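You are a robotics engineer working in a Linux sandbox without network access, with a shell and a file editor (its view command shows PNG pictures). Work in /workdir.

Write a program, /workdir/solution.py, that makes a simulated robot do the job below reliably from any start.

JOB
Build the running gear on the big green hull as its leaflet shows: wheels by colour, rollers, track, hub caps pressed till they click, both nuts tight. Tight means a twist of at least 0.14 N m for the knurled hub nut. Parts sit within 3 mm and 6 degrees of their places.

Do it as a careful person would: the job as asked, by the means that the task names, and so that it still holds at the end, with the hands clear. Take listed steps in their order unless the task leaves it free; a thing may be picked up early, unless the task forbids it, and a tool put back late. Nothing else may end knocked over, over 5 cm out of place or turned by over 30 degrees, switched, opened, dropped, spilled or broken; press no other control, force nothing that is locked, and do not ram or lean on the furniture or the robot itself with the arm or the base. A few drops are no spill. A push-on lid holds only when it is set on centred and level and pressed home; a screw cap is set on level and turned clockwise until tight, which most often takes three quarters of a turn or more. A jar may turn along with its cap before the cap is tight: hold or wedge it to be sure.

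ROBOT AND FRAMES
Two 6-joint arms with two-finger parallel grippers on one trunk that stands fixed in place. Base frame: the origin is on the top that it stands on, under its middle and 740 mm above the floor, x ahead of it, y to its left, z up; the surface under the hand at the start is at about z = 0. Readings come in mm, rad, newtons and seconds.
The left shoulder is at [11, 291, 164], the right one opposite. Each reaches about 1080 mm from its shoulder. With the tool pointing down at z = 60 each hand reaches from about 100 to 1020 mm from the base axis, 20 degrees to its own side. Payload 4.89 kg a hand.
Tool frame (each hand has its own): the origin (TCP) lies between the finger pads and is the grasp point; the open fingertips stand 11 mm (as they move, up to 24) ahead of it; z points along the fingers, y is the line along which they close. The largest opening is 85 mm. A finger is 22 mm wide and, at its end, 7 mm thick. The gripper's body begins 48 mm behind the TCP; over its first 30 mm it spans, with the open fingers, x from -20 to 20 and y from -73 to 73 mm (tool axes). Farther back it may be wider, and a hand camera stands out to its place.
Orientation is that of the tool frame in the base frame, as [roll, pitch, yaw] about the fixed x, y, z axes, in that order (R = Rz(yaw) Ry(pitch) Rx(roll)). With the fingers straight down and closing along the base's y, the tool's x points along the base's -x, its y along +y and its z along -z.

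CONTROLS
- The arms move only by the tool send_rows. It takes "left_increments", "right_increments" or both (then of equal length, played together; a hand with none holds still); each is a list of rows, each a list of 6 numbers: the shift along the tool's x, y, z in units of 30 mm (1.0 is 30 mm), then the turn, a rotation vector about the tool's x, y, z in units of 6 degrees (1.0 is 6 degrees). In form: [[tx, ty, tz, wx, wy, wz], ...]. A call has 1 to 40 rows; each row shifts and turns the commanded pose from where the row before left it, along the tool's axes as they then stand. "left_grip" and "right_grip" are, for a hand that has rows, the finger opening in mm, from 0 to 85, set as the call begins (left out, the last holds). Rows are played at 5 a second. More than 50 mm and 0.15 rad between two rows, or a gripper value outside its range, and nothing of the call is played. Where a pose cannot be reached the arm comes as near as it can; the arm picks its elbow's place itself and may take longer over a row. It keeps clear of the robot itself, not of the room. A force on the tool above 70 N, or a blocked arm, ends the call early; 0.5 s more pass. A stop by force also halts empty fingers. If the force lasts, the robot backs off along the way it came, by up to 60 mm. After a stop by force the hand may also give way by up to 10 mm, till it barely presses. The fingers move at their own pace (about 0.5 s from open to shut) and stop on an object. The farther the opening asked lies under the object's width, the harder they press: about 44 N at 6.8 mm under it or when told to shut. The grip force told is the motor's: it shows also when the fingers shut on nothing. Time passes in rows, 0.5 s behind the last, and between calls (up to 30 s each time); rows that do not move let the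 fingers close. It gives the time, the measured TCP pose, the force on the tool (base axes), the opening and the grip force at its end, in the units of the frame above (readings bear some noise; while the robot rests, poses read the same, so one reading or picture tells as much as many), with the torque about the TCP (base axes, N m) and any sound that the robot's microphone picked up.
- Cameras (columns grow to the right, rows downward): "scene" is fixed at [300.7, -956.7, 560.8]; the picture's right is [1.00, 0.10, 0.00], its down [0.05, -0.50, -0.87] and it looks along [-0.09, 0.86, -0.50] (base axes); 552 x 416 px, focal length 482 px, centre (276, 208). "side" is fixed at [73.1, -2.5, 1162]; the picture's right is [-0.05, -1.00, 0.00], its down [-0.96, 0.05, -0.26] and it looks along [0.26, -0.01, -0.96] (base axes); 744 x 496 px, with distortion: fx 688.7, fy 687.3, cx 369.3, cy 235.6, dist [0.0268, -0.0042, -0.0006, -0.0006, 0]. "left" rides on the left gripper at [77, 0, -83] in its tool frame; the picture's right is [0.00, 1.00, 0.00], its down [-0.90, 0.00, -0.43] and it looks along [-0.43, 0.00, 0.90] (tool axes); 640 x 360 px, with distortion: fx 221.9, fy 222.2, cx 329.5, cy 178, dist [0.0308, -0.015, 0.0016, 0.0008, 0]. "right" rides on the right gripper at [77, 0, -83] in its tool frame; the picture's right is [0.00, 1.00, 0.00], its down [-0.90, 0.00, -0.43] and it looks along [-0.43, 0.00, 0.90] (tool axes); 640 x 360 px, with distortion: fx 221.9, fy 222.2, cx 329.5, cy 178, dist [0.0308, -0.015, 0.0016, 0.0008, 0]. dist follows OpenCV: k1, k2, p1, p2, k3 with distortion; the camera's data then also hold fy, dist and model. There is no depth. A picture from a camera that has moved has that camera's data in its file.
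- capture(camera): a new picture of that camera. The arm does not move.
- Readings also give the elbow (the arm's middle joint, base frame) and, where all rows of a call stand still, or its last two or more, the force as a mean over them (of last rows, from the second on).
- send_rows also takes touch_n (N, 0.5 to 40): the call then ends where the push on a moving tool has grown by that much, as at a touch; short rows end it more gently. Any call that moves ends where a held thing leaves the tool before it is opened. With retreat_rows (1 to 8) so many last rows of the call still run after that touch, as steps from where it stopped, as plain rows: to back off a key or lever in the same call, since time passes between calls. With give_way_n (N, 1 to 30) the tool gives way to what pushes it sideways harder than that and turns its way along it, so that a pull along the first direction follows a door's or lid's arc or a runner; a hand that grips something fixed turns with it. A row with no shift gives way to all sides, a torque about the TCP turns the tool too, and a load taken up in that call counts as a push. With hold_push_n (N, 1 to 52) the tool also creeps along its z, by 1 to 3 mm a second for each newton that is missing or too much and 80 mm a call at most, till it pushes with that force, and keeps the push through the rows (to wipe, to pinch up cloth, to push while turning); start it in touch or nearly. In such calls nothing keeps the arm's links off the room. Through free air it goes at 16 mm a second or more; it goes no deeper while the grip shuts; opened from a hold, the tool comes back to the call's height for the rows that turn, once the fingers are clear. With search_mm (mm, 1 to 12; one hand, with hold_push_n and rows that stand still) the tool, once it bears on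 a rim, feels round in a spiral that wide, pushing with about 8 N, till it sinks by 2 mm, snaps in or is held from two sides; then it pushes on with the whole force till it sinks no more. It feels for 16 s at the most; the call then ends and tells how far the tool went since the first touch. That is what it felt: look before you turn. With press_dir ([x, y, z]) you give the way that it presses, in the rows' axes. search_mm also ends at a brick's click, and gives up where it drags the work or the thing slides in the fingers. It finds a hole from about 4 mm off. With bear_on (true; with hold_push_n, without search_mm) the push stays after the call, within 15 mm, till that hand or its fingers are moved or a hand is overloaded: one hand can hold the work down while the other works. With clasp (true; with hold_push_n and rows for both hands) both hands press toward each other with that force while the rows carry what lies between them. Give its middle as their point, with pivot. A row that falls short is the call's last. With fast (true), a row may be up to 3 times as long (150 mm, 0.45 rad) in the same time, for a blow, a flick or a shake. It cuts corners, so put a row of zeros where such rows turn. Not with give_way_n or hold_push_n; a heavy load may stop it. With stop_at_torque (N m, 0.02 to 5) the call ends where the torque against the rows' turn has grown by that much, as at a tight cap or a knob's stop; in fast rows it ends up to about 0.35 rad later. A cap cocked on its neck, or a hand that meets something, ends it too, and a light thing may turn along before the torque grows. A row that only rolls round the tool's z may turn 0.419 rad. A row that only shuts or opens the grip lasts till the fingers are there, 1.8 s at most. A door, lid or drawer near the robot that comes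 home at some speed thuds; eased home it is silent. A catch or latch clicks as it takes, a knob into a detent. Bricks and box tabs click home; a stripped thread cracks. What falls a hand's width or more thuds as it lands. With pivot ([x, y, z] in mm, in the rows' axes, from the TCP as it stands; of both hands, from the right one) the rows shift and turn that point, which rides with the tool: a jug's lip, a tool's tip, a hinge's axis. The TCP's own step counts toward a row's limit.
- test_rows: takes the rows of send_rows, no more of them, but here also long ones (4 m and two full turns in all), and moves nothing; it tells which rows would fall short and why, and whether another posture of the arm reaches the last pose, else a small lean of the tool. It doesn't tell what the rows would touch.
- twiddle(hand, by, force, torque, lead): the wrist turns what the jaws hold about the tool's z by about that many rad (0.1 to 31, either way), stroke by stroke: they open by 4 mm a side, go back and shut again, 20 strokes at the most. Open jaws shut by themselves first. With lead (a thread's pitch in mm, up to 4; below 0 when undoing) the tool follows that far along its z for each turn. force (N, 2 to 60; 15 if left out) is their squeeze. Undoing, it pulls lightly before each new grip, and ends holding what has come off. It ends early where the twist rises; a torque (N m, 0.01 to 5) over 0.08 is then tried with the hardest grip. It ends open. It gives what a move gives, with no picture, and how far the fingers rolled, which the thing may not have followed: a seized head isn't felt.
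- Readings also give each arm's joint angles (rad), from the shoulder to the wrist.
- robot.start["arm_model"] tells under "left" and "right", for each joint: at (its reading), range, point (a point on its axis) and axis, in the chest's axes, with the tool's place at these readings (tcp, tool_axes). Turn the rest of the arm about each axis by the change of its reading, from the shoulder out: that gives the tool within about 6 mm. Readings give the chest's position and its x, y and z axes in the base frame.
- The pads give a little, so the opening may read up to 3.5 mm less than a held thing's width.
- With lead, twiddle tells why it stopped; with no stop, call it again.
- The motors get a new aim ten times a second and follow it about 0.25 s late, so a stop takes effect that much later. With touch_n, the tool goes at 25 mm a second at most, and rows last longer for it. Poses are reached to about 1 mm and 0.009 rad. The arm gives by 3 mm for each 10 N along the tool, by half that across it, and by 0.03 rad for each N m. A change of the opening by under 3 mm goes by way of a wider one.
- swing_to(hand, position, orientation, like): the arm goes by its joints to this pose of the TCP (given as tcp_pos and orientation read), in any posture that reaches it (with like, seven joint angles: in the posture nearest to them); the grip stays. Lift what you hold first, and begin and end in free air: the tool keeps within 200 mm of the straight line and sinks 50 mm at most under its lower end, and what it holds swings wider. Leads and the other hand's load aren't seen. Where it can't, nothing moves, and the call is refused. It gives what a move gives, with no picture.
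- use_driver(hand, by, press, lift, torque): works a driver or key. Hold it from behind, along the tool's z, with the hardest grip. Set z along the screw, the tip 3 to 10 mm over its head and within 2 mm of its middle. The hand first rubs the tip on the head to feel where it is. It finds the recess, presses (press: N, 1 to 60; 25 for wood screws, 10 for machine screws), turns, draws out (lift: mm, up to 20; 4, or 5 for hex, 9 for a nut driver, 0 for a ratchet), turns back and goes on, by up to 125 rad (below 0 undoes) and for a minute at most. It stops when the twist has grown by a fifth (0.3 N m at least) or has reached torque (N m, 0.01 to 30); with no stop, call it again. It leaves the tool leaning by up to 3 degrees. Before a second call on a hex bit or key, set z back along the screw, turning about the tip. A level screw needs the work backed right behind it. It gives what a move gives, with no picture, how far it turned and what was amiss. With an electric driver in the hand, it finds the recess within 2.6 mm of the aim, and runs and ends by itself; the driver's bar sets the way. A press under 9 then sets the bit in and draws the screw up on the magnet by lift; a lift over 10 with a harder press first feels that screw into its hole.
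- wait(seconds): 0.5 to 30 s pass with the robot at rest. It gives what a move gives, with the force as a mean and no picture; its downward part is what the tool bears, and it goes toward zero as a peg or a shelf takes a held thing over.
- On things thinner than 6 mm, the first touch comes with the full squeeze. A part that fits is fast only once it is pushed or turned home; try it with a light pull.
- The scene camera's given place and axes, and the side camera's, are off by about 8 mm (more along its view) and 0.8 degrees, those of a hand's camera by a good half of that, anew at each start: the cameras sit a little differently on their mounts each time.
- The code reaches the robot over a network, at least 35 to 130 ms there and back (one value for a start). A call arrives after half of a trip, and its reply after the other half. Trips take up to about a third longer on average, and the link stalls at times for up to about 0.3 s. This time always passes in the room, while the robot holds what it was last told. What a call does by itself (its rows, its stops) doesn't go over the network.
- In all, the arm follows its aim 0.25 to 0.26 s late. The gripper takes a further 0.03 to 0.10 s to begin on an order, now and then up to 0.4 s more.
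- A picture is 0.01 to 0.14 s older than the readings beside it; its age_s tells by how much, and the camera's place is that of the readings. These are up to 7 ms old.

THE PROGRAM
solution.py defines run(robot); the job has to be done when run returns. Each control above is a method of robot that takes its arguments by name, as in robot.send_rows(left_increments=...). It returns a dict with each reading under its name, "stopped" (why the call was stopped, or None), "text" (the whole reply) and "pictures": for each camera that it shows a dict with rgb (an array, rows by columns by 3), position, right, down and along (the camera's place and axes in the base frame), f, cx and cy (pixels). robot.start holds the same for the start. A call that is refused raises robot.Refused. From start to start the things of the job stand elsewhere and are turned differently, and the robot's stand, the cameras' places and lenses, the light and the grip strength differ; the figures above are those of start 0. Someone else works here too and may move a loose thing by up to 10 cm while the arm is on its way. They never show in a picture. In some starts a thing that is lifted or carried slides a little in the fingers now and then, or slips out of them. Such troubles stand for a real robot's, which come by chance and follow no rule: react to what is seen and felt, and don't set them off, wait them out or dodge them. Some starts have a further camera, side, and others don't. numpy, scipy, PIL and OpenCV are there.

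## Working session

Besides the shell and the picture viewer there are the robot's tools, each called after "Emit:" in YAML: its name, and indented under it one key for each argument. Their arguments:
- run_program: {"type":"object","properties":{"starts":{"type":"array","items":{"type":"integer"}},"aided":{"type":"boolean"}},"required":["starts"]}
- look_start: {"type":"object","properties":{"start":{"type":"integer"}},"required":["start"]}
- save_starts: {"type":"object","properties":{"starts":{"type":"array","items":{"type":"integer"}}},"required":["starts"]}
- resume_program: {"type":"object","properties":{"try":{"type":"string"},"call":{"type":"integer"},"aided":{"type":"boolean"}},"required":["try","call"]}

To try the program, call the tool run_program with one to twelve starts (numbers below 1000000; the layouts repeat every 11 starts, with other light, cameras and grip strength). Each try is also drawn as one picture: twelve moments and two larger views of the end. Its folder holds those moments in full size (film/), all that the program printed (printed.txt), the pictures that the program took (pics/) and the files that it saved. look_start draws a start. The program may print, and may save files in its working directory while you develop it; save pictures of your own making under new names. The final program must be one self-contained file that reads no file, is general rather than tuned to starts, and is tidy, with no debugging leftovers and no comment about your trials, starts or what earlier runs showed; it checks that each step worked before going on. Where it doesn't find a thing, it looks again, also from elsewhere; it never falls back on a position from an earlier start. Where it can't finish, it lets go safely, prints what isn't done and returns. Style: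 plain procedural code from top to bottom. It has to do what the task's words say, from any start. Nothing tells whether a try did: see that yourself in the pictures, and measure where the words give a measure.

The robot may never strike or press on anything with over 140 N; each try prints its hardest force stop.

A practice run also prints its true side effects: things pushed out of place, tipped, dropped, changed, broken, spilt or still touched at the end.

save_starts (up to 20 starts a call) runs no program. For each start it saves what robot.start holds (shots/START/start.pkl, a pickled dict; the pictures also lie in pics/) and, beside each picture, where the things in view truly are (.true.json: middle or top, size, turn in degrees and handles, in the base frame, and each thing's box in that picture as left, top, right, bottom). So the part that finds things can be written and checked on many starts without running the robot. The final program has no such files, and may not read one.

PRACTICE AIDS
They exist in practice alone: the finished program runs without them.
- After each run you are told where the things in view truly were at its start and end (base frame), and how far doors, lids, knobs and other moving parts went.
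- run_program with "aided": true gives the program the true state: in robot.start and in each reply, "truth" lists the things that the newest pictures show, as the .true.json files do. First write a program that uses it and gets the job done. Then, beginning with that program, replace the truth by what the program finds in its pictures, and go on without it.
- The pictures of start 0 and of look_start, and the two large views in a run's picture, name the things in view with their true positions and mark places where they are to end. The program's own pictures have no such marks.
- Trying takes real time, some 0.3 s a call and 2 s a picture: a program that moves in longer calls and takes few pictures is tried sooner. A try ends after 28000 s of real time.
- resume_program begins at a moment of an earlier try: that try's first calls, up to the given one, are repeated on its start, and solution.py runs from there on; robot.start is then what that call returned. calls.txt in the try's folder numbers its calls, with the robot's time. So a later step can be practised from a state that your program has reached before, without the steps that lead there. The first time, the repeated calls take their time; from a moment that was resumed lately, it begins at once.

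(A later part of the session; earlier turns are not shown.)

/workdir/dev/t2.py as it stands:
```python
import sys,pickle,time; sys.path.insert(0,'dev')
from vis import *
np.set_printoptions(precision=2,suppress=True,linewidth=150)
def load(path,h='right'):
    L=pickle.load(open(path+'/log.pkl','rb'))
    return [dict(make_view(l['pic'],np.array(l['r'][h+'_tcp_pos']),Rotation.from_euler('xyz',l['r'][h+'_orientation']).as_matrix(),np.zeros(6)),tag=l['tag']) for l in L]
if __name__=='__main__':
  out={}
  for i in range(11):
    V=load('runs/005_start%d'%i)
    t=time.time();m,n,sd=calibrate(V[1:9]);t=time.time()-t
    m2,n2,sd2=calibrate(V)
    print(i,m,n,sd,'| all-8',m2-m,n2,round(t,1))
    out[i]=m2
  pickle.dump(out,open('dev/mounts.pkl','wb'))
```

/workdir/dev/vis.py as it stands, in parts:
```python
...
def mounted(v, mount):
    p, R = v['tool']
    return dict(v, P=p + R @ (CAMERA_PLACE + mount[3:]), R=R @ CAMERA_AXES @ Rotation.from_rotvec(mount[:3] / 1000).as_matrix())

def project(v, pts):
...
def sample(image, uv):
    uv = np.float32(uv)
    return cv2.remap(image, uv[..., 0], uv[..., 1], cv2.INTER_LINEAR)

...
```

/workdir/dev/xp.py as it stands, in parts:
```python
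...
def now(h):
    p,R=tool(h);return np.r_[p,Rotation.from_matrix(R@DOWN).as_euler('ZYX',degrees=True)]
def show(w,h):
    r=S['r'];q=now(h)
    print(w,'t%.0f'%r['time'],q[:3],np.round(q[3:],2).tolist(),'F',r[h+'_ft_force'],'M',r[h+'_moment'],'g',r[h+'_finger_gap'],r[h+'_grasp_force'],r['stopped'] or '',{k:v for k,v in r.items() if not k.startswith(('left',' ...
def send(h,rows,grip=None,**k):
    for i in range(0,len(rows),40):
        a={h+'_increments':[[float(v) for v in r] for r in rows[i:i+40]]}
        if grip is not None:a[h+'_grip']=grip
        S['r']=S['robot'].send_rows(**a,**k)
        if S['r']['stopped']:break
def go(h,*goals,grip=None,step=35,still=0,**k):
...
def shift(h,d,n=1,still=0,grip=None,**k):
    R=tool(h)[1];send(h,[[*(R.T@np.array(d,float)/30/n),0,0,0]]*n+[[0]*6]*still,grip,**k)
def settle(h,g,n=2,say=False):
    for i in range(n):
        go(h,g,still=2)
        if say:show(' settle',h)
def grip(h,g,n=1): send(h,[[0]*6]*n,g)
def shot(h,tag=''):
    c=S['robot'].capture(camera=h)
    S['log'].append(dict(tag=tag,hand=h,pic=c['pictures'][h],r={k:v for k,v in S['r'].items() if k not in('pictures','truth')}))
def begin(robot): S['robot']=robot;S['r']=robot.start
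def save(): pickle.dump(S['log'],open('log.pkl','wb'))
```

View /workdir/v/a.png

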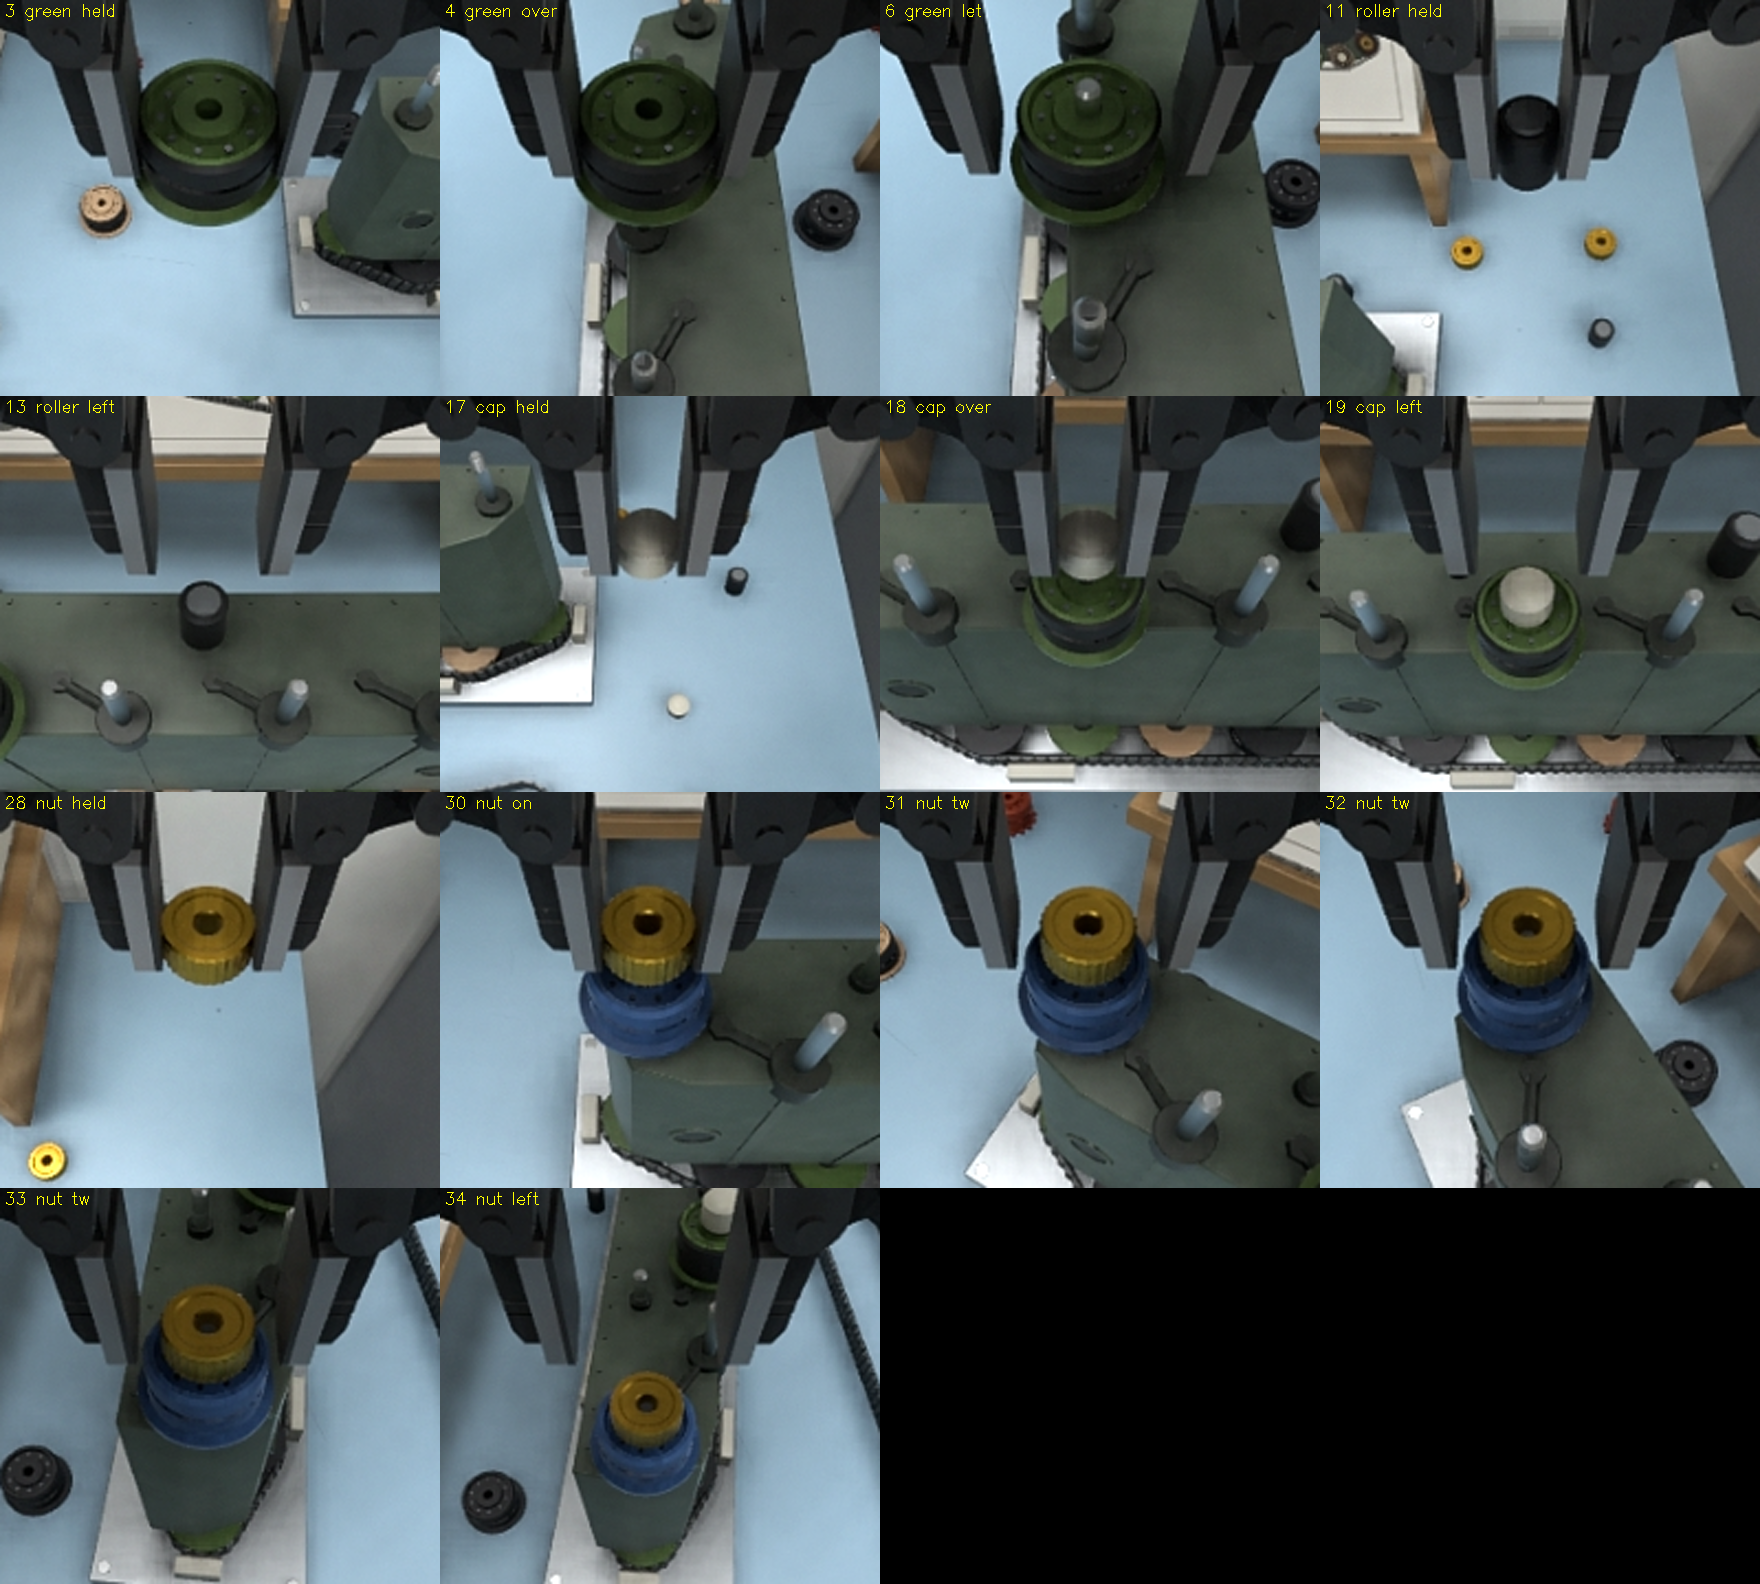

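```bash
cd /workdir && cat > dev/e2.py <<'E'
def run(robot):
    begin(robot);h='right';H=np.array([383,-115.])
    try:
        for i in range(2):
            S['r']=robot.twiddle(hand=h,by=25,force=15,torque=.2,lead=1);show('tw',h);shot(h,'nut tw')
            if S['r']['stopped']: break
        print(S['r']['text'][-500:])
        S['r']=robot.twiddle(hand=h,by=2,force=15,torque=.2,lead=1);show('tw again',h)
        grip(h,0,2);show('shut',h)
        for i in range(5):
            send(h,[[0,0,0,0,0,.25],[0]*6,[0]*6]);show('turn',h)
        send(h,[[0,0,0,0,0,-1.25],[0]*6,[0]*6]);show('back',h)
        grip(h,36,2);shift(h,(0,0,40),3,2);shot(h,'nut left')
        go(h,(383,-115,260,0),(383,-115,230,0),still=3)
        T=[]
        def rec(d,n=1):
            a=now(h);shift(h,d,n,3);T.append((d,now(h)-a,S['r']['right_joint angles']))
        for d in [(0,0,0)]+[(0,0,-2)]*3+[(.5,0,0)]*4+[(-.5,0,0)]*4+[(0,.5,0)]*4+[(0,-.5,0)]*4+[(0,0,-2)]*2+[(0,0,2)]*3+[(0,0,-2)]*3+[(0,0,20),(0,0,-20)]*2+[(0,.2,0)]*4:rec(d)
        pickle.dump(T,open('T.pkl','wb'))
    finally: save()
E
cat dev/xp.py dev/e2.py > solution.py
```

```text
(no output)
```

Emit:
resume_program:
  try: "006_start0"
  call: 146
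  aided: true

```text
start 0: the program ran to its end; ended at 424 s after 50 calls; force stops 0; side effects: none; picture: runs/007_start0/film.png
truly, at the start (base frame, mm): road wheel middle [337.0, 326.0, 10.0], turned -165.0 degrees; road wheel middle [140.0, 126.0, 10.0], turned -51.0 degrees; road wheel middle [432.0, 238.0, 10.0], turned 128.0 degrees; road wheel middle [507.0, 42.0, 10.0], turned 69.0 degrees; road wheel middle [318.0, 162.0, 10.0], turned -13.0 degrees; road wheel middle [165.0, 268.0, 10.0], turned 171.0 degrees; idler wheel middle [445.0, 160.0, 10.0], turned 135.0 degrees; toothed drive wheel middle [591.0, 237.0, 10.0], turned -69.0 degrees; return roller middle [480.0, -253.0, 10.0], turned -127.0 degrees; return roller middle [448.0, -438.0, 10.0], turned 99.0 degrees; return roller middle [433.0, -383.0, 10.0], turned 131.0 degrees; moulded track middle [226.0, -117.0, 9.0], turned -78.0 degrees; hub cap middle [182.0, -340.0, 6.0], turned -177.0 degrees; hub cap middle [231.0, -378.0, 6.0], turned -57.0 degrees; hub cap middle [270.0, -403.0, 6.0], turned -145.0 degrees; hub cap middle [312.0, -361.0, 6.0], turned -91.0 degrees
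truly, at the end (base frame, mm): road wheel middle [337.0, 326.0, 10.0], turned -165.0 degrees; road wheel middle [140.0, 126.0, 10.0], turned -51.0 degrees; road wheel middle [432.0, 238.0, 10.0], turned 128.0 degrees; road wheel middle [507.0, 42.0, 10.0], turned 69.0 degrees; road wheel middle [383.0, -38.0, 162.0], turned 77.0 degrees; road wheel middle [165.0, 268.0, 10.0], turned 171.0 degrees; idler wheel middle [405.0, 59.0, 162.0], turned -165.0 degrees; toothed drive wheel middle [591.0, 237.0, 10.0], turned -69.0 degrees; return roller middle [480.0, -253.0, 10.0], turned -127.0 degrees; return roller middle [448.0, -438.0, 10.0], turned 99.0 degrees; return roller middle [414.0, -114.0, 162.0], turned 131.0 degrees; moulded track middle [226.0, -117.0, 9.0], turned -78.0 degrees; hub cap middle [182.0, -340.0, 6.0], turned -177.0 degrees; hub cap middle [231.0, -378.0, 6.0], turned -57.0 degrees; hub cap middle [270.0, -403.0, 6.0], turned -145.0 degrees; hub cap middle [383.0, -38.0, 180.0], turned -91.0 degrees
tw t350 [405.4  59.1 198.9] [58.3, 1.2, -0.32] F [-1.0, 0.7, 0.2] M [0.02, -0.03, -0.01] g 36.8 0.1 the twist at the wrist rose to the torque asked for {'fingers rolled': 1.466, 'strokes': 3}
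, 198.9]
right_orientation: [-3.136, -0.021, -2.124]
right_ft_force: [-1.0, 0.7, 0.2]
right_mean force: [0.05, 0.0, 0.01]
right_moment: [0.02, -0.03, -0.01]
right_finger_gap: 36.8
right_grasp_force: 0.1
right_joint angles: [0.723, 0.264, 0.0, 1.649, 1.895, 1.583, -0.295]
right_elbow: [139.9, -342.1, 571.2]
chest position: [-0.1, 0.2, 164.1]
chest axes: [[1.0, 0.0, 0.0], [0.0, 1.0, 0.0], [0.0, 0.0, 1.0]]
fingers rolled: 1.466
strokes: 3
stopped: the twist at the wrist rose to the torque asked for
tw again t361 [405.2  59.3 199.1] [55.1, 1.2, -0.38] F [0.3, -0.5, -0.2] M [0.01, 0.01, -0.03] g 35.4 0.1 the twist at the wrist rose to the torque asked for {'fingers rolled': 0.035, 'strokes': 2}
shut t362 [405.   59.3 199.3] [54.98, 1.2, -0.38] F [-1.0, -0.4, 1.4] M [-0.01, 0.04, -0.05] g 23.9 43.6  
turn t363 [405.   59.3 199.3] [53.89, 1.2, -0.38] F [-0.4, 0.3, -0.2] M [-0.01, 0.0, 0.21] g 23.9 43.5  
turn t364 [405.   59.3 199.3] [52.23, 1.2, -0.38] F [0.4, 1.0, -0.1] M [-0.01, 0.0, 0.22] g 23.9 44.2  
turn t365 [405.   59.3 199.3] [50.97, 1.2, -0.38] F [1.1, 0.0, 0.2] M [0.0, 0.04, 0.24] g 23.9 44.2  
turn t366 [405.   59.3 199.3] [49.48, 1.32, -0.38] F [-0.5, 0.4, 0.9] M [0.0, -0.02, 0.23] g 23.9 43.3  
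turn t368 [405.   59.3 199.3] [47.93, 1.2, -0.38] F [0.4, 0.2, 0.4] M [0.0, -0.01, 0.21] g 23.9 43.9  
back t369 [405.   59.3 199.3] [54.46, 1.2, -0.49] F [0.0, 0.8, -0.2] M [0.02, -0.01, -0.2] g 23.9 43.5
```

```bash
cd /workdir; python3 -c "
import pickle,numpy as np
np.set_printoptions(precision=2,suppress=True)
T=pickle.load(open('runs/007_start0/T.pkl','rb'))
for d,m,j in T: print(d,m,j)"
```

```text
(0, 0, 0) [0. 0. 0. 0. 0. 0.] [0.45, -0.122, 0.0, 1.988, 1.868, 1.573, 0.454]
(0, 0, -2) [-0.1 -0.1 -2.6  0.   0.   0. ] [0.45, -0.12, 0.0, 1.993, 1.874, 1.573, 0.454]
(0, 0, -2) [ 0.  -0.1 -2.1  0.   0.   0. ] [0.45, -0.119, 0.0, 1.997, 1.881, 1.573, 0.454]
(0, 0, -2) [-0.1 -0.7 -2.5  0.   0.   0. ] [0.449, -0.119, 0.0, 2.004, 1.887, 1.573, 0.452]
(0.5, 0, 0) [0. 0. 0. 0. 0. 0.] [0.449, -0.119, 0.0, 2.004, 1.887, 1.573, 0.452]
(0.5, 0, 0) [ 1.2  0.2 -0.1  0.   0.   0. ] [0.449, -0.115, 0.0, 2.002, 1.887, 1.573, 0.45]
(0.5, 0, 0) [ 0.9 -0.1  0.2  0.   0.   0. ] [0.447, -0.113, 0.0, 2.0, 1.888, 1.573, 0.45]
(0.5, 0, 0) [0. 0. 0. 0. 0. 0.] [0.447, -0.113, 0.0, 2.0, 1.888, 1.573, 0.45]
(-0.5, 0, 0) [0. 0. 0. 0. 0. 0.] [0.447, -0.113, 0.0, 2.0, 1.888, 1.573, 0.45]
(-0.5, 0, 0) [-0.9  0.   0.6  0.   0.   0. ] [0.447, -0.115, 0.0, 2.0, 1.887, 1.573, 0.45]
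(-0.5, 0, 0) [-0.9  0.1 -0.2  0.   0.   0. ] [0.449, -0.117, 0.0, 2.002, 1.887, 1.573, 0.452]
(-0.5, 0, 0) [0. 0. 0. 0. 0. 0.] [0.449, -0.117, 0.0, 2.002, 1.887, 1.573, 0.452]
(0, 0.5, 0) [-0.1  0.9  0.   0.   0.   0. ] [0.45, -0.117, 0.0, 2.0, 1.887, 1.573, 0.454]
(0, 0.5, 0) [0. 0. 0. 0. 0. 0.] [0.45, -0.117, 0.0, 2.0, 1.887, 1.573, 0.454]
(0, 0.5, 0) [-0.1  1.1 -0.2  0.   0.   0. ] [0.452, -0.115, 0.0, 2.0, 1.887, 1.573, 0.456]
(0, 0.5, 0) [0.  0.  0.1 0.  0.  0. ] [0.452, -0.115, 0.0, 2.0, 1.887, 1.573, 0.456]
(0, -0.5, 0) [ 0.1 -1.1 -0.1  0.   0.   0. ] [0.45, -0.117, 0.0, 2.0, 1.887, 1.573, 0.454]
(0, -0.5, 0) [0. 0. 0. 0. 0. 0.] [0.45, -0.117, 0.0, 2.0, 1.887, 1.573, 0.454]
(0, -0.5, 0) [-0.1  0.   0.   0.   0.   0. ] [0.45, -0.117, 0.0, 2.0, 1.887, 1.573, 0.454]
(0, -0.5, 0) [ 0.1 -1.2  0.1  0.   0.   0. ] [0.449, -0.117, 0.0, 2.002, 1.887, 1.573, 0.452]
(0, 0, -2) [ 0.1  0.  -2.2  0.   0.   0. ] [0.449, -0.117, 0.0, 2.007, 1.892, 1.573, 0.452]
(0, 0, -2) [ 0.   0.4 -1.5  0.   0.   0. ] [0.449, -0.115, 0.0, 2.009, 1.897, 1.573, 0.452]
(0, 0, 2) [ 0.  -0.2  1.6  0.   0.   0. ] [0.449, -0.117, 0.0, 2.007, 1.892, 1.573, 0.452]
(0, 0, 2) [-0.2  0.   2.1  0.   0.   0. ] [0.449, -0.119, 0.0, 2.002, 1.885, 1.573, 0.452]
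(0, 0, 2) [-0.9 -0.2  2.2  0.   0.   0. ] [0.449, -0.122, 0.0, 2.0, 1.88, 1.573, 0.452]
(0, 0, -2) [-0.1  0.1 -2.7  0.   0.   0. ] [0.449, -0.12, 0.0, 2.005, 1.887, 1.573, 0.452]
(0, 0, -2) [ 0.6  0.  -1.4  0.   0.   0. ] [0.449, -0.117, 0.0, 2.007, 1.892, 1.573, 0.452]
(0, 0, -2) [ 0.   0.  -2.1  0.   0.   0. ] [0.449, -0.115, 0.0, 2.011, 1.897, 1.573, 0.452]
(0, 0, 20) [ 1.   0.1 19.8  0.   0.   0. ] [0.449, -0.129, 0.0, 1.969, 1.843, 1.573, 0.45]
(0, 0, -20) [ -0.9   0.6 -19.4   0.    0.    0. ] [0.45, -0.115, 0.0, 2.009, 1.897, 1.573, 0.454]
(0, 0, 20) [ 0.5  0.1 20.7  0.   0.   0. ] [0.45, -0.129, 0.0, 1.967, 1.84, 1.573, 0.452]
(0, 0, -20) [  0.2  -1.  -20.5   0.    0.    0. ] [0.447, -0.115, 0.0, 2.009, 1.895, 1.573, 0.45]
(0, 0.2, 0) [-0.2  1.1 -0.9  0.   0.   0. ] [0.45, -0.113, 0.0, 2.009, 1.899, 1.573, 0.452]
(0, 0.2, 0) [0. 0. 0. 0. 0. 0.] [0.45, -0.113, 0.0, 2.009, 1.899, 1.573, 0.452]
(0, 0.2, 0) [0. 0. 0. 0. 0. 0.] [0.45, -0.113, 0.0, 2.009, 1.899, 1.573, 0.452]
(0, 0.2, 0) [-0.2  1.1 -0.2  0.   0.   0. ] [0.452, -0.112, 0.0, 2.007, 1.899, 1.573, 0.456]
```

```bash
cd /workdir && cat > dev/e3.py <<'E'
def run(robot):
    begin(robot);h='right';H=np.array([383,-115.])
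    try:
        go('left',(400,250,420),(400,600,420))
        go(h,(400,-115,260,0),(400,-115,215,0),still=3)
        shot(h,'0,0,0')
        for d in [(0,.3,0)]*8+[(0,-.3,0)]*8+[(.3,0,0)]*8+[(-.3,0,0)]*8+[(0,0,20),(0,0,-20)]*3+[(30,0,0),(-30,0,0),(-30,0,0),(30,0,0),(0,30,0),(0,-30,0),(0,-30,0),(0,30,0)]:
            shift(h,d,1,4);shot(h,'%g,%g,%g'%d)
    finally: save()
E
cat dev/xp.py dev/e3.py > solution.py
```

```text
(no output)
```

Emit:
run_program:
  starts: [0]
  aided: true

```text
start 0: the program ran to its end; ended at 82 s after 95 calls; force stops 0; side effects: none; picture: runs/008_start0/film.png
truly, at the start (base frame, mm): road wheel middle [337.0, 326.0, 10.0], turned -165.0 degrees; road wheel middle [140.0, 126.0, 10.0], turned -51.0 degrees; road wheel middle [432.0, 238.0, 10.0], turned 128.0 degrees; road wheel middle [507.0, 42.0, 10.0], turned 69.0 degrees; road wheel middle [318.0, 162.0, 10.0], turned -13.0 degrees; road wheel middle [165.0, 268.0, 10.0], turned 171.0 degrees; idler wheel middle [445.0, 160.0, 10.0], turned 135.0 degrees; toothed drive wheel middle [591.0, 237.0, 10.0], turned -69.0 degrees; return roller middle [480.0, -253.0, 10.0], turned -127.0 degrees; return roller middle [448.0, -438.0, 10.0], turned 99.0 degrees; return roller middle [433.0, -383.0, 10.0], turned 131.0 degrees; moulded track middle [226.0, -117.0, 9.0], turned -78.0 degrees; hub cap middle [182.0, -340.0, 6.0], turned -177.0 degrees; hub cap middle [231.0, -378.0, 6.0], turned -57.0 degrees; hub cap middle [270.0, -403.0, 6.0], turned -145.0 degrees; hub cap middle [312.0, -361.0, 6.0], turned -91.0 degrees
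truly, at the end (base frame, mm): road wheel middle [337.0, 326.0, 10.0], turned -165.0 degrees; road wheel middle [140.0, 126.0, 10.0], turned -51.0 degrees; road wheel middle [432.0, 238.0, 10.0], turned 128.0 degrees; road wheel middle [507.0, 42.0, 10.0], turned 69.0 degrees; road wheel middle [318.0, 162.0, 10.0], turned -13.0 degrees; road wheel middle [165.0, 268.0, 10.0], turned 171.0 degrees; idler wheel middle [445.0, 160.0, 10.0], turned 135.0 degrees; toothed drive wheel middle [591.0, 237.0, 10.0], turned -69.0 degrees; return roller middle [480.0, -253.0, 10.0], turned -127.0 degrees; return roller middle [448.0, -438.0, 10.0], turned 99.0 degrees; return roller middle [433.0, -383.0, 10.0], turned 131.0 degrees; moulded track middle [226.0, -117.0, 9.0], turned -78.0 degrees; hub cap middle [182.0, -340.0, 6.0], turned -177.0 degrees; hub cap middle [231.0, -378.0, 6.0], turned -57.0 degrees; hub cap middle [270.0, -403.0, 6.0], turned -145.0 degrees; hub cap middle [312.0, -361.0, 6.0], turned -91.0 degrees
```

```bash
cd /workdir && cat > dev/t10.py <<'E'
import sys,glob; sys.path.insert(0,'dev')
from t2 import *
run=sorted(glob.glob('runs/*'))[-1]
M=pickle.load(open('dev/mounts.pkl','rb'))
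V=[mounted(v,M[0][1]) for v in load(run)];L=pickle.load(open(run+'/log.pkl','rb'))
X,Y=np.meshgrid(np.arange(380,430,.25),np.arange(-175,-55,.25),indexing='ij');P=np.dstack([X,Y,X*0+149])
def ortho(v): return cv2.cvtColor(sample(v['rgb'],project(v,P)),cv2.COLOR_RGB2GRAY).astype(np.float32)
ref=ortho(V[0]);c=np.zeros(3)
for v,l in zip(V,L):
    c+=eval(v['tag'])
    if abs(c).max()>5: continue
    w=np.eye(2,3,dtype=np.float32);w=cv2.findTransformECC(ref,ortho(dict(V[0],rgb=v['rgb'])),w,cv2.MOTION_TRANSLATION,(3,100,1e-6),None,5)[1]
    dR=Rotation.from_matrix(v['tool'][1]@V[0]['tool'][1].T).as_rotvec()*1000
    print(v['tag'].ljust(9),'cmd',c[:2],'read',v['tool'][0]-V[0]['tool'][0],dR.round(0),'seen',-w[::-1,2]*.25,'cam',np.array(l['pic']['position'])-L[0]['pic']['position'])
E
python3 dev/t10.py
```

```text
0,0,0     cmd [0. 0.] read [0. 0. 0.] [0. 0. 0.] seen [-0.  0.] cam [0. 0. 0.]
0,0.3,0   cmd [0.  0.3] read [ 0.4  0.  -0.5] [0. 0. 0.] seen [0.33 0.16] cam [ 0.6  0.  -0.5]
0,0.3,0   cmd [0.  0.6] read [ 0.4  0.  -0.5] [0. 0. 0.] seen [0.32 0.16] cam [ 0.6  0.  -0.5]
0,0.3,0   cmd [0.  0.9] read [ 1.3  0.2 -0.5] [0. 0. 0.] seen [1.45 0.23] cam [ 1.6  0.1 -0.6]
0,0.3,0   cmd [0.  1.2] read [ 1.3  0.2 -0.5] [0. 0. 0.] seen [1.45 0.23] cam [ 1.6  0.1 -0.6]
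0,0.3,0   cmd [0.  1.5] read [ 1.3  0.2 -0.5] [0. 0. 0.] seen [1.44 0.23] cam [ 1.6  0.1 -0.6]
0,0.3,0   cmd [0.  1.8] read [ 0.3  1.2 -0.6] [0. 0. 0.] seen [0.25 1.29] cam [ 0.7  0.9 -0.6]
0,0.3,0   cmd [0.  2.1] read [ 0.3  1.2 -0.6] [0. 0. 0.] seen [0.25 1.27] cam [ 0.7  0.9 -0.6]
0,0.3,0   cmd [0.  2.4] read [0.8 1.4 0.2] [0. 0. 0.] seen [1.29 1.41] cam [ 1.4  1.1 -0.1]
0,-0.3,0  cmd [0.  2.1] read [0.8 1.4 0.1] [0. 0. 0.] seen [1.27 1.4 ] cam [ 1.4  1.1 -0.2]
0,-0.3,0  cmd [0.  1.8] read [0.8 1.4 0.1] [0. 0. 0.] seen [1.28 1.41] cam [ 1.4  1.1 -0.2]
0,-0.3,0  cmd [0.  1.5] read [1.1 0.4 0.2] [0. 0. 0.] seen [1.33 0.33] cam [1.2 0.2 0.1]
0,-0.3,0  cmd [0.  1.2] read [1.1 0.4 0.2] [0. 0. 0.] seen [1.34 0.32] cam [1.2 0.2 0.1]
0,-0.3,0  cmd [0.  0.9] read [ 1.  -0.5  0. ] [0. 0. 0.] seen [ 1.45 -0.84] cam [ 1.2 -0.9  0. ]
0,-0.3,0  cmd [0.  0.6] read [ 1.  -0.6  0. ] [0. 0. 0.] seen [ 1.44 -0.84] cam [ 1.2 -0.9  0. ]
0,-0.3,0  cmd [0.  0.3] read [ 1.  -0.6  0. ] [0. 0. 0.] seen [ 1.43 -0.83] cam [ 1.2 -0.9  0. ]
0,-0.3,0  cmd [ 0. -0.] read [ 1.  -0.6  0. ] [0. 0. 0.] seen [ 1.44 -0.85] cam [ 1.2 -0.9  0. ]
0.3,0,0   cmd [ 0.3 -0. ] read [ 1.  -0.6  0. ] [0. 0. 0.] seen [ 1.45 -0.83] cam [ 1.2 -0.9  0. ]
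0.3,0,0   cmd [ 0.6 -0. ] read [ 2.3 -0.4  0.1] [0. 0. 0.] seen [ 2.51 -0.66] cam [ 2.6 -1.   0.2]
0.3,0,0   cmd [ 0.9 -0. ] read [ 2.3 -0.4  0.1] [0. 0. 0.] seen [ 2.5  -0.65] cam [ 2.6 -1.   0.2]
0.3,0,0   cmd [ 1.2 -0. ] read [ 2.3 -0.4  0.1] [0. 0. 0.] seen [ 2.49 -0.65] cam [ 2.6 -1.   0.2]
0.3,0,0   cmd [ 1.5 -0. ] read [ 2.3 -0.4  0.1] [0. 0. 0.] seen [ 2.5  -0.65] cam [ 2.6 -1.   0.2]
0.3,0,0   cmd [ 1.8 -0. ] read [ 2.3 -0.4  0.1] [0. 0. 0.] seen [ 2.5  -0.65] cam [ 2.6 -1.   0.2]
0.3,0,0   cmd [ 2.1 -0. ] read [ 2.3 -0.4  0.1] [0. 0. 0.] seen [ 2.5  -0.65] cam [ 2.6 -1.   0.2]
0.3,0,0   cmd [ 2.4 -0. ] read [ 3.3 -1.4  0.4] [0. 0. 0.] seen [ 3.71 -1.72] cam [ 3.4 -1.7 -0.1]
-0.3,0,0  cmd [ 2.1 -0. ] read [ 3.3 -1.5  0.3] [0. 0. 0.] seen [ 3.72 -1.72] cam [ 3.4 -1.7 -0.1]
-0.3,0,0  cmd [ 1.8 -0. ] read [ 3.  -0.7  0.3] [0. 0. 0.] seen [ 3.7  -0.58] cam [ 3.4 -0.7  0.1]
-0.3,0,0  cmd [ 1.5 -0. ] read [ 3.  -0.7  0.2] [0. 0. 0.] seen [ 3.68 -0.57] cam [ 3.4 -0.7  0. ]
-0.3,0,0  cmd [ 1.2 -0. ] read [ 3.  -0.7  0.2] [0. 0. 0.] seen [ 3.68 -0.59] cam [ 3.4 -0.7  0. ]
-0.3,0,0  cmd [ 0.9 -0. ] read [ 2.  -0.8  0. ] [0. 0. 0.] seen [ 2.49 -0.65] cam [ 2.4 -0.8 -0.2]
-0.3,0,0  cmd [ 0.6 -0. ] read [ 2.  -0.8  0. ] [0. 0. 0.] seen [ 2.5  -0.64] cam [ 2.4 -0.7 -0.2]
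-0.3,0,0  cmd [ 0.3 -0. ] read [ 2.  -0.7  0. ] [0. 0. 0.] seen [ 2.5  -0.64] cam [ 2.4 -0.7 -0.2]
-0.3,0,0  cmd [-0. -0.] read [ 1.3 -0.8  0.1] [0. 0. 0.] seen [ 1.41 -0.85] cam [ 1.5 -0.8 -0.1]
0,0,-20   cmd [-0. -0.] read [ 1.1 -0.8  0.3] [0. 0. 0.] seen [ 1.42 -0.92] cam [ 1.3 -0.9  0.1]
0,0,-20   cmd [-0. -0.] read [ 2.3 -0.5 -0.8] [0. 0. 0.] seen [ 2.39 -0.76] cam [ 2.5 -0.8 -0.7]
0,0,-20   cmd [-0. -0.] read [ 1.6  0.3 -1. ] [0. 0. 0.] seen [1.27 0.46] cam [ 1.9  0.3 -1.3]
-30,0,0   cmd [ 0. -0.] read [ 1.1  0.3 -0.4] [0. 0. 0.] seen [1.29 0.24] cam [ 1.3  0.  -0.3]
30,0,0    cmd [ 0. -0.] read [ 1.5  0.1 -0.6] [0. 0. 0.] seen [1.61 0.03] cam [ 2.1  0.  -0.7]
0,-30,0   cmd [0. 0.] read [ 1.6 -1.5 -1.3] [0. 0. 0.] seen [ 1.18 -1.65] cam [ 1.9 -1.7 -1.5]
0,30,0    cmd [0. 0.] read [ 0.9 -0.7 -0.7] [0. 0. 0.] seen [ 0.78 -1.13] cam [ 1.3 -1.1 -0.8]
```

```bash
cd /workdir; cat > dev/e4.py <<'E'
def run(robot):
    begin(robot);h='right';H=np.array([383,-115.])
    try:
        go('left',(380,150,330))
        go(h,(380,-60,430,90,-65),still=3)
        for yaw,g in ((0,85),(0,26),(90,85),(90,45),(90,26),(-90,45),(45,45)):
            go('left',(380,150,330,yaw),grip=g,still=5);shot(h,'%d %d'%(yaw,g))
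        go('left',(400,250,420),(400,600,420),grip=85)
        go(h,(380,-60,330,0,0))
        def pick(p,yaw,opening,z,tag):
            go(h,(*now(h)[:2],260,now(h)[3]),(*p,260,yaw),(*p,z+60,yaw),grip=opening,still=2);shot(h,tag+' hover')
            go(h,(*p,z,yaw),step=15,still=2);settle(h,(*p,z,yaw),1)
            grip(h,0,3);show(tag+' shut',h);shot(h,tag+' shut')
            go(h,(*p,260,yaw),still=3);shot(h,tag+' held')
        def probe(p,yaw,z,depth,off,tag,push=8,mm=4):
            g=(*(np.array(p)+off),z,yaw);settle(h,g,2)
            shift(h,(0,0,-depth),int(depth/3),touch_n=4);show(tag+str(off),h)
            send(h,[[0]*6]*2,hold_push_n=push,search_mm=mm);show('  search',h)
        pick((318,162),0,55,29,'green')
        p=H+(0,76.8);go(h,(*p,260,90),(*p,215,90),still=2)
        for off in ((0,2),(3,0),(-2.5,-2.5)):
            probe(p,90,214,45,off,'wheel');shot(h,'wheel')
            shift(h,(0,0,-30),10,touch_n=8);show('  down',h)
            if off[0]>=0: shift(h,(0,0,214-now(h)[2]),4)
        grip(h,44,2);shift(h,(0,0,40),3,2)
        pick((312,-361),0,36,27,'cap')
        go(h,(*p,260,0),(*p,215,0),still=2)
        probe(p,0,212,24,(2,1.5),'cap',20);shot(h,'cap')
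        grip(h,26,2);shift(h,(0,0,40),3,2)
        pick((445,160),0,55,29,'idler')
        p=H+(22,173.5);go(h,(*p,260,60),(*p,215,60),still=2)
        settle(h,(*p,212,60));shift(h,(0,0,-4),2,touch_n=4);send(h,[[0]*6]*2,hold_push_n=8,search_mm=4);show('idler',h);shift(h,(0,0,-30),10,touch_n=8);show('  down',h)
        grip(h,44,2);shift(h,(0,0,40),3,2)
        pick((518,-444),0,44,26,'nut')
        go(h,(*p,260,90),(*p,215,90),still=2)
        for off in ((0,0),(2,0),(-1.5,2)):
            probe(p,90,212,24,off,'nut');shot(h,'nut')
            if off[0]>=0: shift(h,(0,0,212-now(h)[2]),2)
        send(h,[[0,0,0,0,0,2.5]]*14,hold_push_n=4);show('turned',h)
        shift(h,(0,0,4),2,3);show('pull',h);shot(h,'nut pull')
    finally: save()
E
cat dev/xp.py dev/e4.py > solution.py
```

```text
(no output)
```

Emit:
run_program:
  starts: [0]
  aided: true

```text
start 0: the program ran to its end; ended at 201 s after 110 calls; force stops 0; side effects: hub nut is still touched; picture: runs/009_start0/film.png
truly, at the start (base frame, mm): road wheel middle [337.0, 326.0, 10.0], turned -165.0 degrees; road wheel middle [140.0, 126.0, 10.0], turned -51.0 degrees; road wheel middle [432.0, 238.0, 10.0], turned 128.0 degrees; road wheel middle [507.0, 42.0, 10.0], turned 69.0 degrees; road wheel middle [318.0, 162.0, 10.0], turned -13.0 degrees; road wheel middle [165.0, 268.0, 10.0], turned 171.0 degrees; idler wheel middle [445.0, 160.0, 10.0], turned 135.0 degrees; toothed drive wheel middle [591.0, 237.0, 10.0], turned -69.0 degrees; return roller middle [480.0, -253.0, 10.0], turned -127.0 degrees; return roller middle [448.0, -438.0, 10.0], turned 99.0 degrees; return roller middle [433.0, -383.0, 10.0], turned 131.0 degrees; moulded track middle [226.0,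 -117.0, 9.0], turned -78.0 degrees; hub cap middle [182.0, -340.0, 6.0], turned -177.0 degrees; hub cap middle [231.0, -378.0, 6.0], turned -57.0 degrees; hub cap middle [270.0, -403.0, 6.0], turned -145.0 degrees; hub cap middle [312.0, -361.0, 6.0], turned -91.0 degrees
truly, at the end (base frame, mm): road wheel middle [337.0, 326.0, 10.0], turned -165.0 degrees; road wheel middle [140.0, 126.0, 10.0], turned -51.0 degrees; road wheel middle [432.0, 238.0, 10.0], turned 128.0 degrees; road wheel middle [507.0, 42.0, 10.0], turned 69.0 degrees; road wheel middle [385.0, -38.0, 162.0], turned 81.0 degrees; road wheel middle [165.0, 268.0, 10.0], turned 171.0 degrees; idler wheel middle [407.0, 58.0, 162.0], turned -169.0 degrees; toothed drive wheel middle [591.0, 237.0, 10.0], turned -69.0 degrees; return roller middle [480.0, -253.0, 10.0], turned -127.0 degrees; return roller middle [448.0, -438.0, 10.0], turned 99.0 degrees; return roller middle [433.0, -383.0, 10.0], turned 131.0 degrees; moulded track middle [226.0, -117.0, 9.0], turned -78.0 degrees; hub cap middle [182.0, -340.0, 6.0], turned -177.0 degrees; hub cap middle [231.0, -378.0, 6.0], turned -57.0 degrees; hub cap middle [270.0, -403.0, 6.0], turned -145.0 degrees; hub cap middle [385.0, -38.0, 179.0], turned -91.0 degrees
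topped in row 2 (right hand): it sank and bears again, or is held from two sides; the commanded pose is now the measured one {'the right tool went since the first touch': [3.3, -1.7, 0.4]}
  down t144 [407.   57.  180.6] [60.08, -0.4, 0.49] F [-0.9, 0.7, 0.5] M [0.0, 0.02, -0.03] g 34.2 44.1 stopped in row 3 (right hand): the force on the tool changed by as much as was asked; the commanded pose now lies on the row's line, as far along as the tool got 
nut shut t157 [ 517.8 -444.2   26.8] [0.21, 0.0, 0.09] F [0.1, 0.4, -0.4] M [0.02, 0.0, 0.0] g 23.9 43.7  
nut(0, 0) t167 [405.8  58.9 205. ] [89.99, -0.4, -0.21] F [-0.1, -0.8, 0.4] M [0.06, 0.08, -0.02] g 23.9 43.6 stopped in row 4 (right hand): the force on the tool changed by as much as was asked; the commanded pose now lies on the row's line, as far along as the tool got 
  search t173 [404.1  57.9 205. ] [90.1, -0.97, -0.55] F [0.4, -1.3, 0.3] M [0.01, 0.02, -0.01] g 23.9 43.3 stopped in row 2 (right hand): it sank and bears again, or is held from two sides; the commanded pose is now the measured one {'the right tool went since the first touch': [-1.7, -1.2, -0.1]}
nut(2, 0) t177 [407.   59.5 206.4] [90.1, 0.11, -0.15] F [1.0, 0.7, 0.4] M [-0.03, 0.0, -0.02] g 23.9 44.1 stopped in row 4 (right hand): the force on the tool changed by as much as was asked; the commanded pose now lies on the row's line, as far along as the tool got 
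  search t184 [404.9  60.  204.5] [89.87, 0.69, -0.32] F [-1.0, -1.8, 1.1] M [-0.07, -0.02, -0.02] g 23.9 43.6 stopped in row 2 (right hand): it sank and bears again, or is held from two sides; the commanded pose is now the measured one {'the right tool went since the first touch': [-2.3, 0.6, -1.6]}
nut(-1.5, 2) t189 [403.3  59.9 206.3] [89.99, 0.23, -0.49] F [3.1, -1.2, 0.3] M [0.01, -0.05, 0.0] g 23.9 43.6 stopped in row 4 (right hand): the force on the tool changed by as much as was asked; the commanded pose now lies on the row's line, as far along as the tool got 
  search t196 [407.3  58.1 205.2] [90.1, -0.52, -0.03] F [-1.8, 1.8, -0.9] M [-0.01, 0.02, -0.03] g 23.9 43.6 stopped in row 2 (right hand): it sank and bears again, or is held from two sides; the commanded pose is now the measured one {'the right tool went since the first touch': [3.7, -1.9, 0.3]}
turned t199 [406.6  57.4 204.1] [-120.01, 0.17, -0.09] F [-6.0, -1.5, 3.4] M [-0.04, 0.01, 0.0] g 23.9 44.1  
pull t201 [407.1  57.3 204.4] [-120.13, 0.11, -0.21] F [-1.9, 0.4, -7.4] M [-0.04, 0.1, 0.01] g 23.7 44.1
```

```bash
cd /workdir && cat > dev/t11.py <<'E'
import sys,glob; sys.path.insert(0,'dev')
from t2 import *
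run=sorted(glob.glob('runs/*'))[-1]
M=pickle.load(open('dev/mounts.pkl','rb'))
V=[mounted(v,M[0][1]) for v in load(run)];L=pickle.load(open(run+'/log.pkl','rb'))
ims=[]
for k in (0,1,2,3,4,5):
    p=np.array(L[k]['r']['left_tcp_pos']);res=.4
    U,W=np.meshgrid(np.arange(-120,120,res),np.arange(200,-35,-res))
    im=sample(V[k]['rgb'],project(V[k],p+np.dstack([U,U*0,W])))[:,:,::-1]
    im=np.uint8(255*(im/255.)**.5)
    for a in range(-120,120,20): im[::5,int((a+120)/res)]=(0,255,255);cv2.putText(im,str(a),(int((a+120)/res),10),0,.35,(0,0,255))
    for a in range(-20,201,20): im[int((200-a)/res),::5]=(0,255,255);cv2.putText(im,str(-a),(0,int((200-a)/res)),0,.35,(0,0,255))
    ims.append(im);print(V[k]['P']-p)
cv2.imwrite('v/a.png',np.vstack([np.hstack(ims[:3]),np.hstack(ims[3:])]))
E
python3 dev/t11.py; cut -c1-330 runs/009_start0/printed.txt | sed 's/the commanded pose now lies.*got//; s/(right hand)//; s/the force on the tool changed by as much as was asked/touch/' | head -14
```

```text
[  -2.76 -314.27   63.32]
[  -3.66 -315.17   63.52]
[  -3.16 -314.27   64.02]
[  -4.26 -314.27   62.62]
[  -2.86 -314.17   63.72]
[  -2.66 -314.57   62.72]
green shut t47 [318.3 161.6  29. ] [0.09, 0.0, 0.09] F [0.6, -0.4, -0.4] M [0.02, 0.01, 0.02] g 34.5 43.8  
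wheel(0, 2) t57 [383.3 -36.3 208.3] [90.1, -0.23, 0.02] F [0.1, -0.1, 1.1] M [0.01, 0.02, 0.01] g 34.5 43.9 stopped in row 4 : touch;  
  search t61 [382.8 -38.1 181.1] [90.1, -0.11, -0.21] F [0.9, 0.6, 0.4] M [0.03, -0.01, 0.0] g 34.5 43.8 stopped in row 2 : it sank and bears again, or is held from two sides; the commanded pose is now the measured one {'the right tool went since the first touch': [-0.6, -1.4, -26.8]}
  down t62 [382.8 -38.1 181.1] [90.1, -0.11, -0.21] F [-0.6, -0.3, 2.0] M [-0.01, 0.02, -0.02] g 34.5 43.4 stopped in row 3 : touch;  
wheel(3, 0) t68 [386.3 -37.  208.7] [90.1, 0.4, -0.32] F [0.0, 0.1, 0.3] M [-0.01, 0.0, 0.02] g 34.5 44.2 stopped in row 4 : touch;  
  search t74 [383.  -38.2 181. ] [90.1, 0.17, 0.09] F [-0.8, 0.3, 0.6] M [0.03, -0.01, 0.0] g 34.5 43.7 stopped in row 2 : it sank and bears again, or is held from two sides; the commanded pose is now the measured one {'the right tool went since the first touch': [-3.2, -0.5, -27.3]}
  down t76 [383.  -38.2 181. ] [90.1, 0.17, 0.09] F [-0.5, 0.1, 1.0] M [-0.02, 0.0, -0.03] g 34.5 43.8 stopped in row 3 : touch;  
wheel(-2.5, -2.5) t81 [380.7 -41.3 208.4] [90.1, -0.29, -0.32] F [-0.8, 0.1, 0.9] M [-0.01, -0.01, 0.02] g 34.5 43.8 stopped in row 4 : touch;  
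  search t87 [382.2 -38.3 181. ] [90.1, -0.4, -0.32] F [-0.2, 1.3, -0.4] M [0.02, 0.01, -0.02] g 34.5 44.2 stopped in row 2 : it sank and bears again, or is held from two sides; the commanded pose is now the measured one {'the right tool went since the first touch': [1.9, 3.1, -27.3]}
  down t88 [382.2 -38.3 181. ] [90.1, -0.4, -0.32] F [-0.1, -0.2, 1.5] M [0.02, -0.01, -0.01] g 34.5 43.5 stopped in row 3 : touch;  
cap shut t100 [ 311.8 -361.2   26.4] [-0.32, -0.11, -0.21] F [0.4, 1.1, -0.6] M [0.03, -0.01, 0.0] g 16.1 43.9  
cap(2, 1.5) t110 [383.3 -37.8 203.6] [-0.21, 0.06, -0.21] F [-1.1, -2.1, -0.5] M [-0.01, -0.01, 0.0] g 16.1 44.2 stopped in row 5 : touch;  
  search t114 [382.3 -38.  198.8] [-0.21, 0.17, -0.03] F [-1.5, -0.9, 0.9] M [-0.04, -0.05, 0.01] g 16.1 44.0 stopped in row 2 : it sank and bears again, or is held from two sides; the commanded pose is now the measured one {'the right tool went since the first touch': [-0.9, -0.3, -1.1], 'heard': 'snap'}
idler shut t125 [445.1 160.5  28.3] [-0.21, 0.29, 0.02] F [0.8, -0.2, 0.5] M [0.03, -0.02, 0.03] g 34.2 43.6  
```

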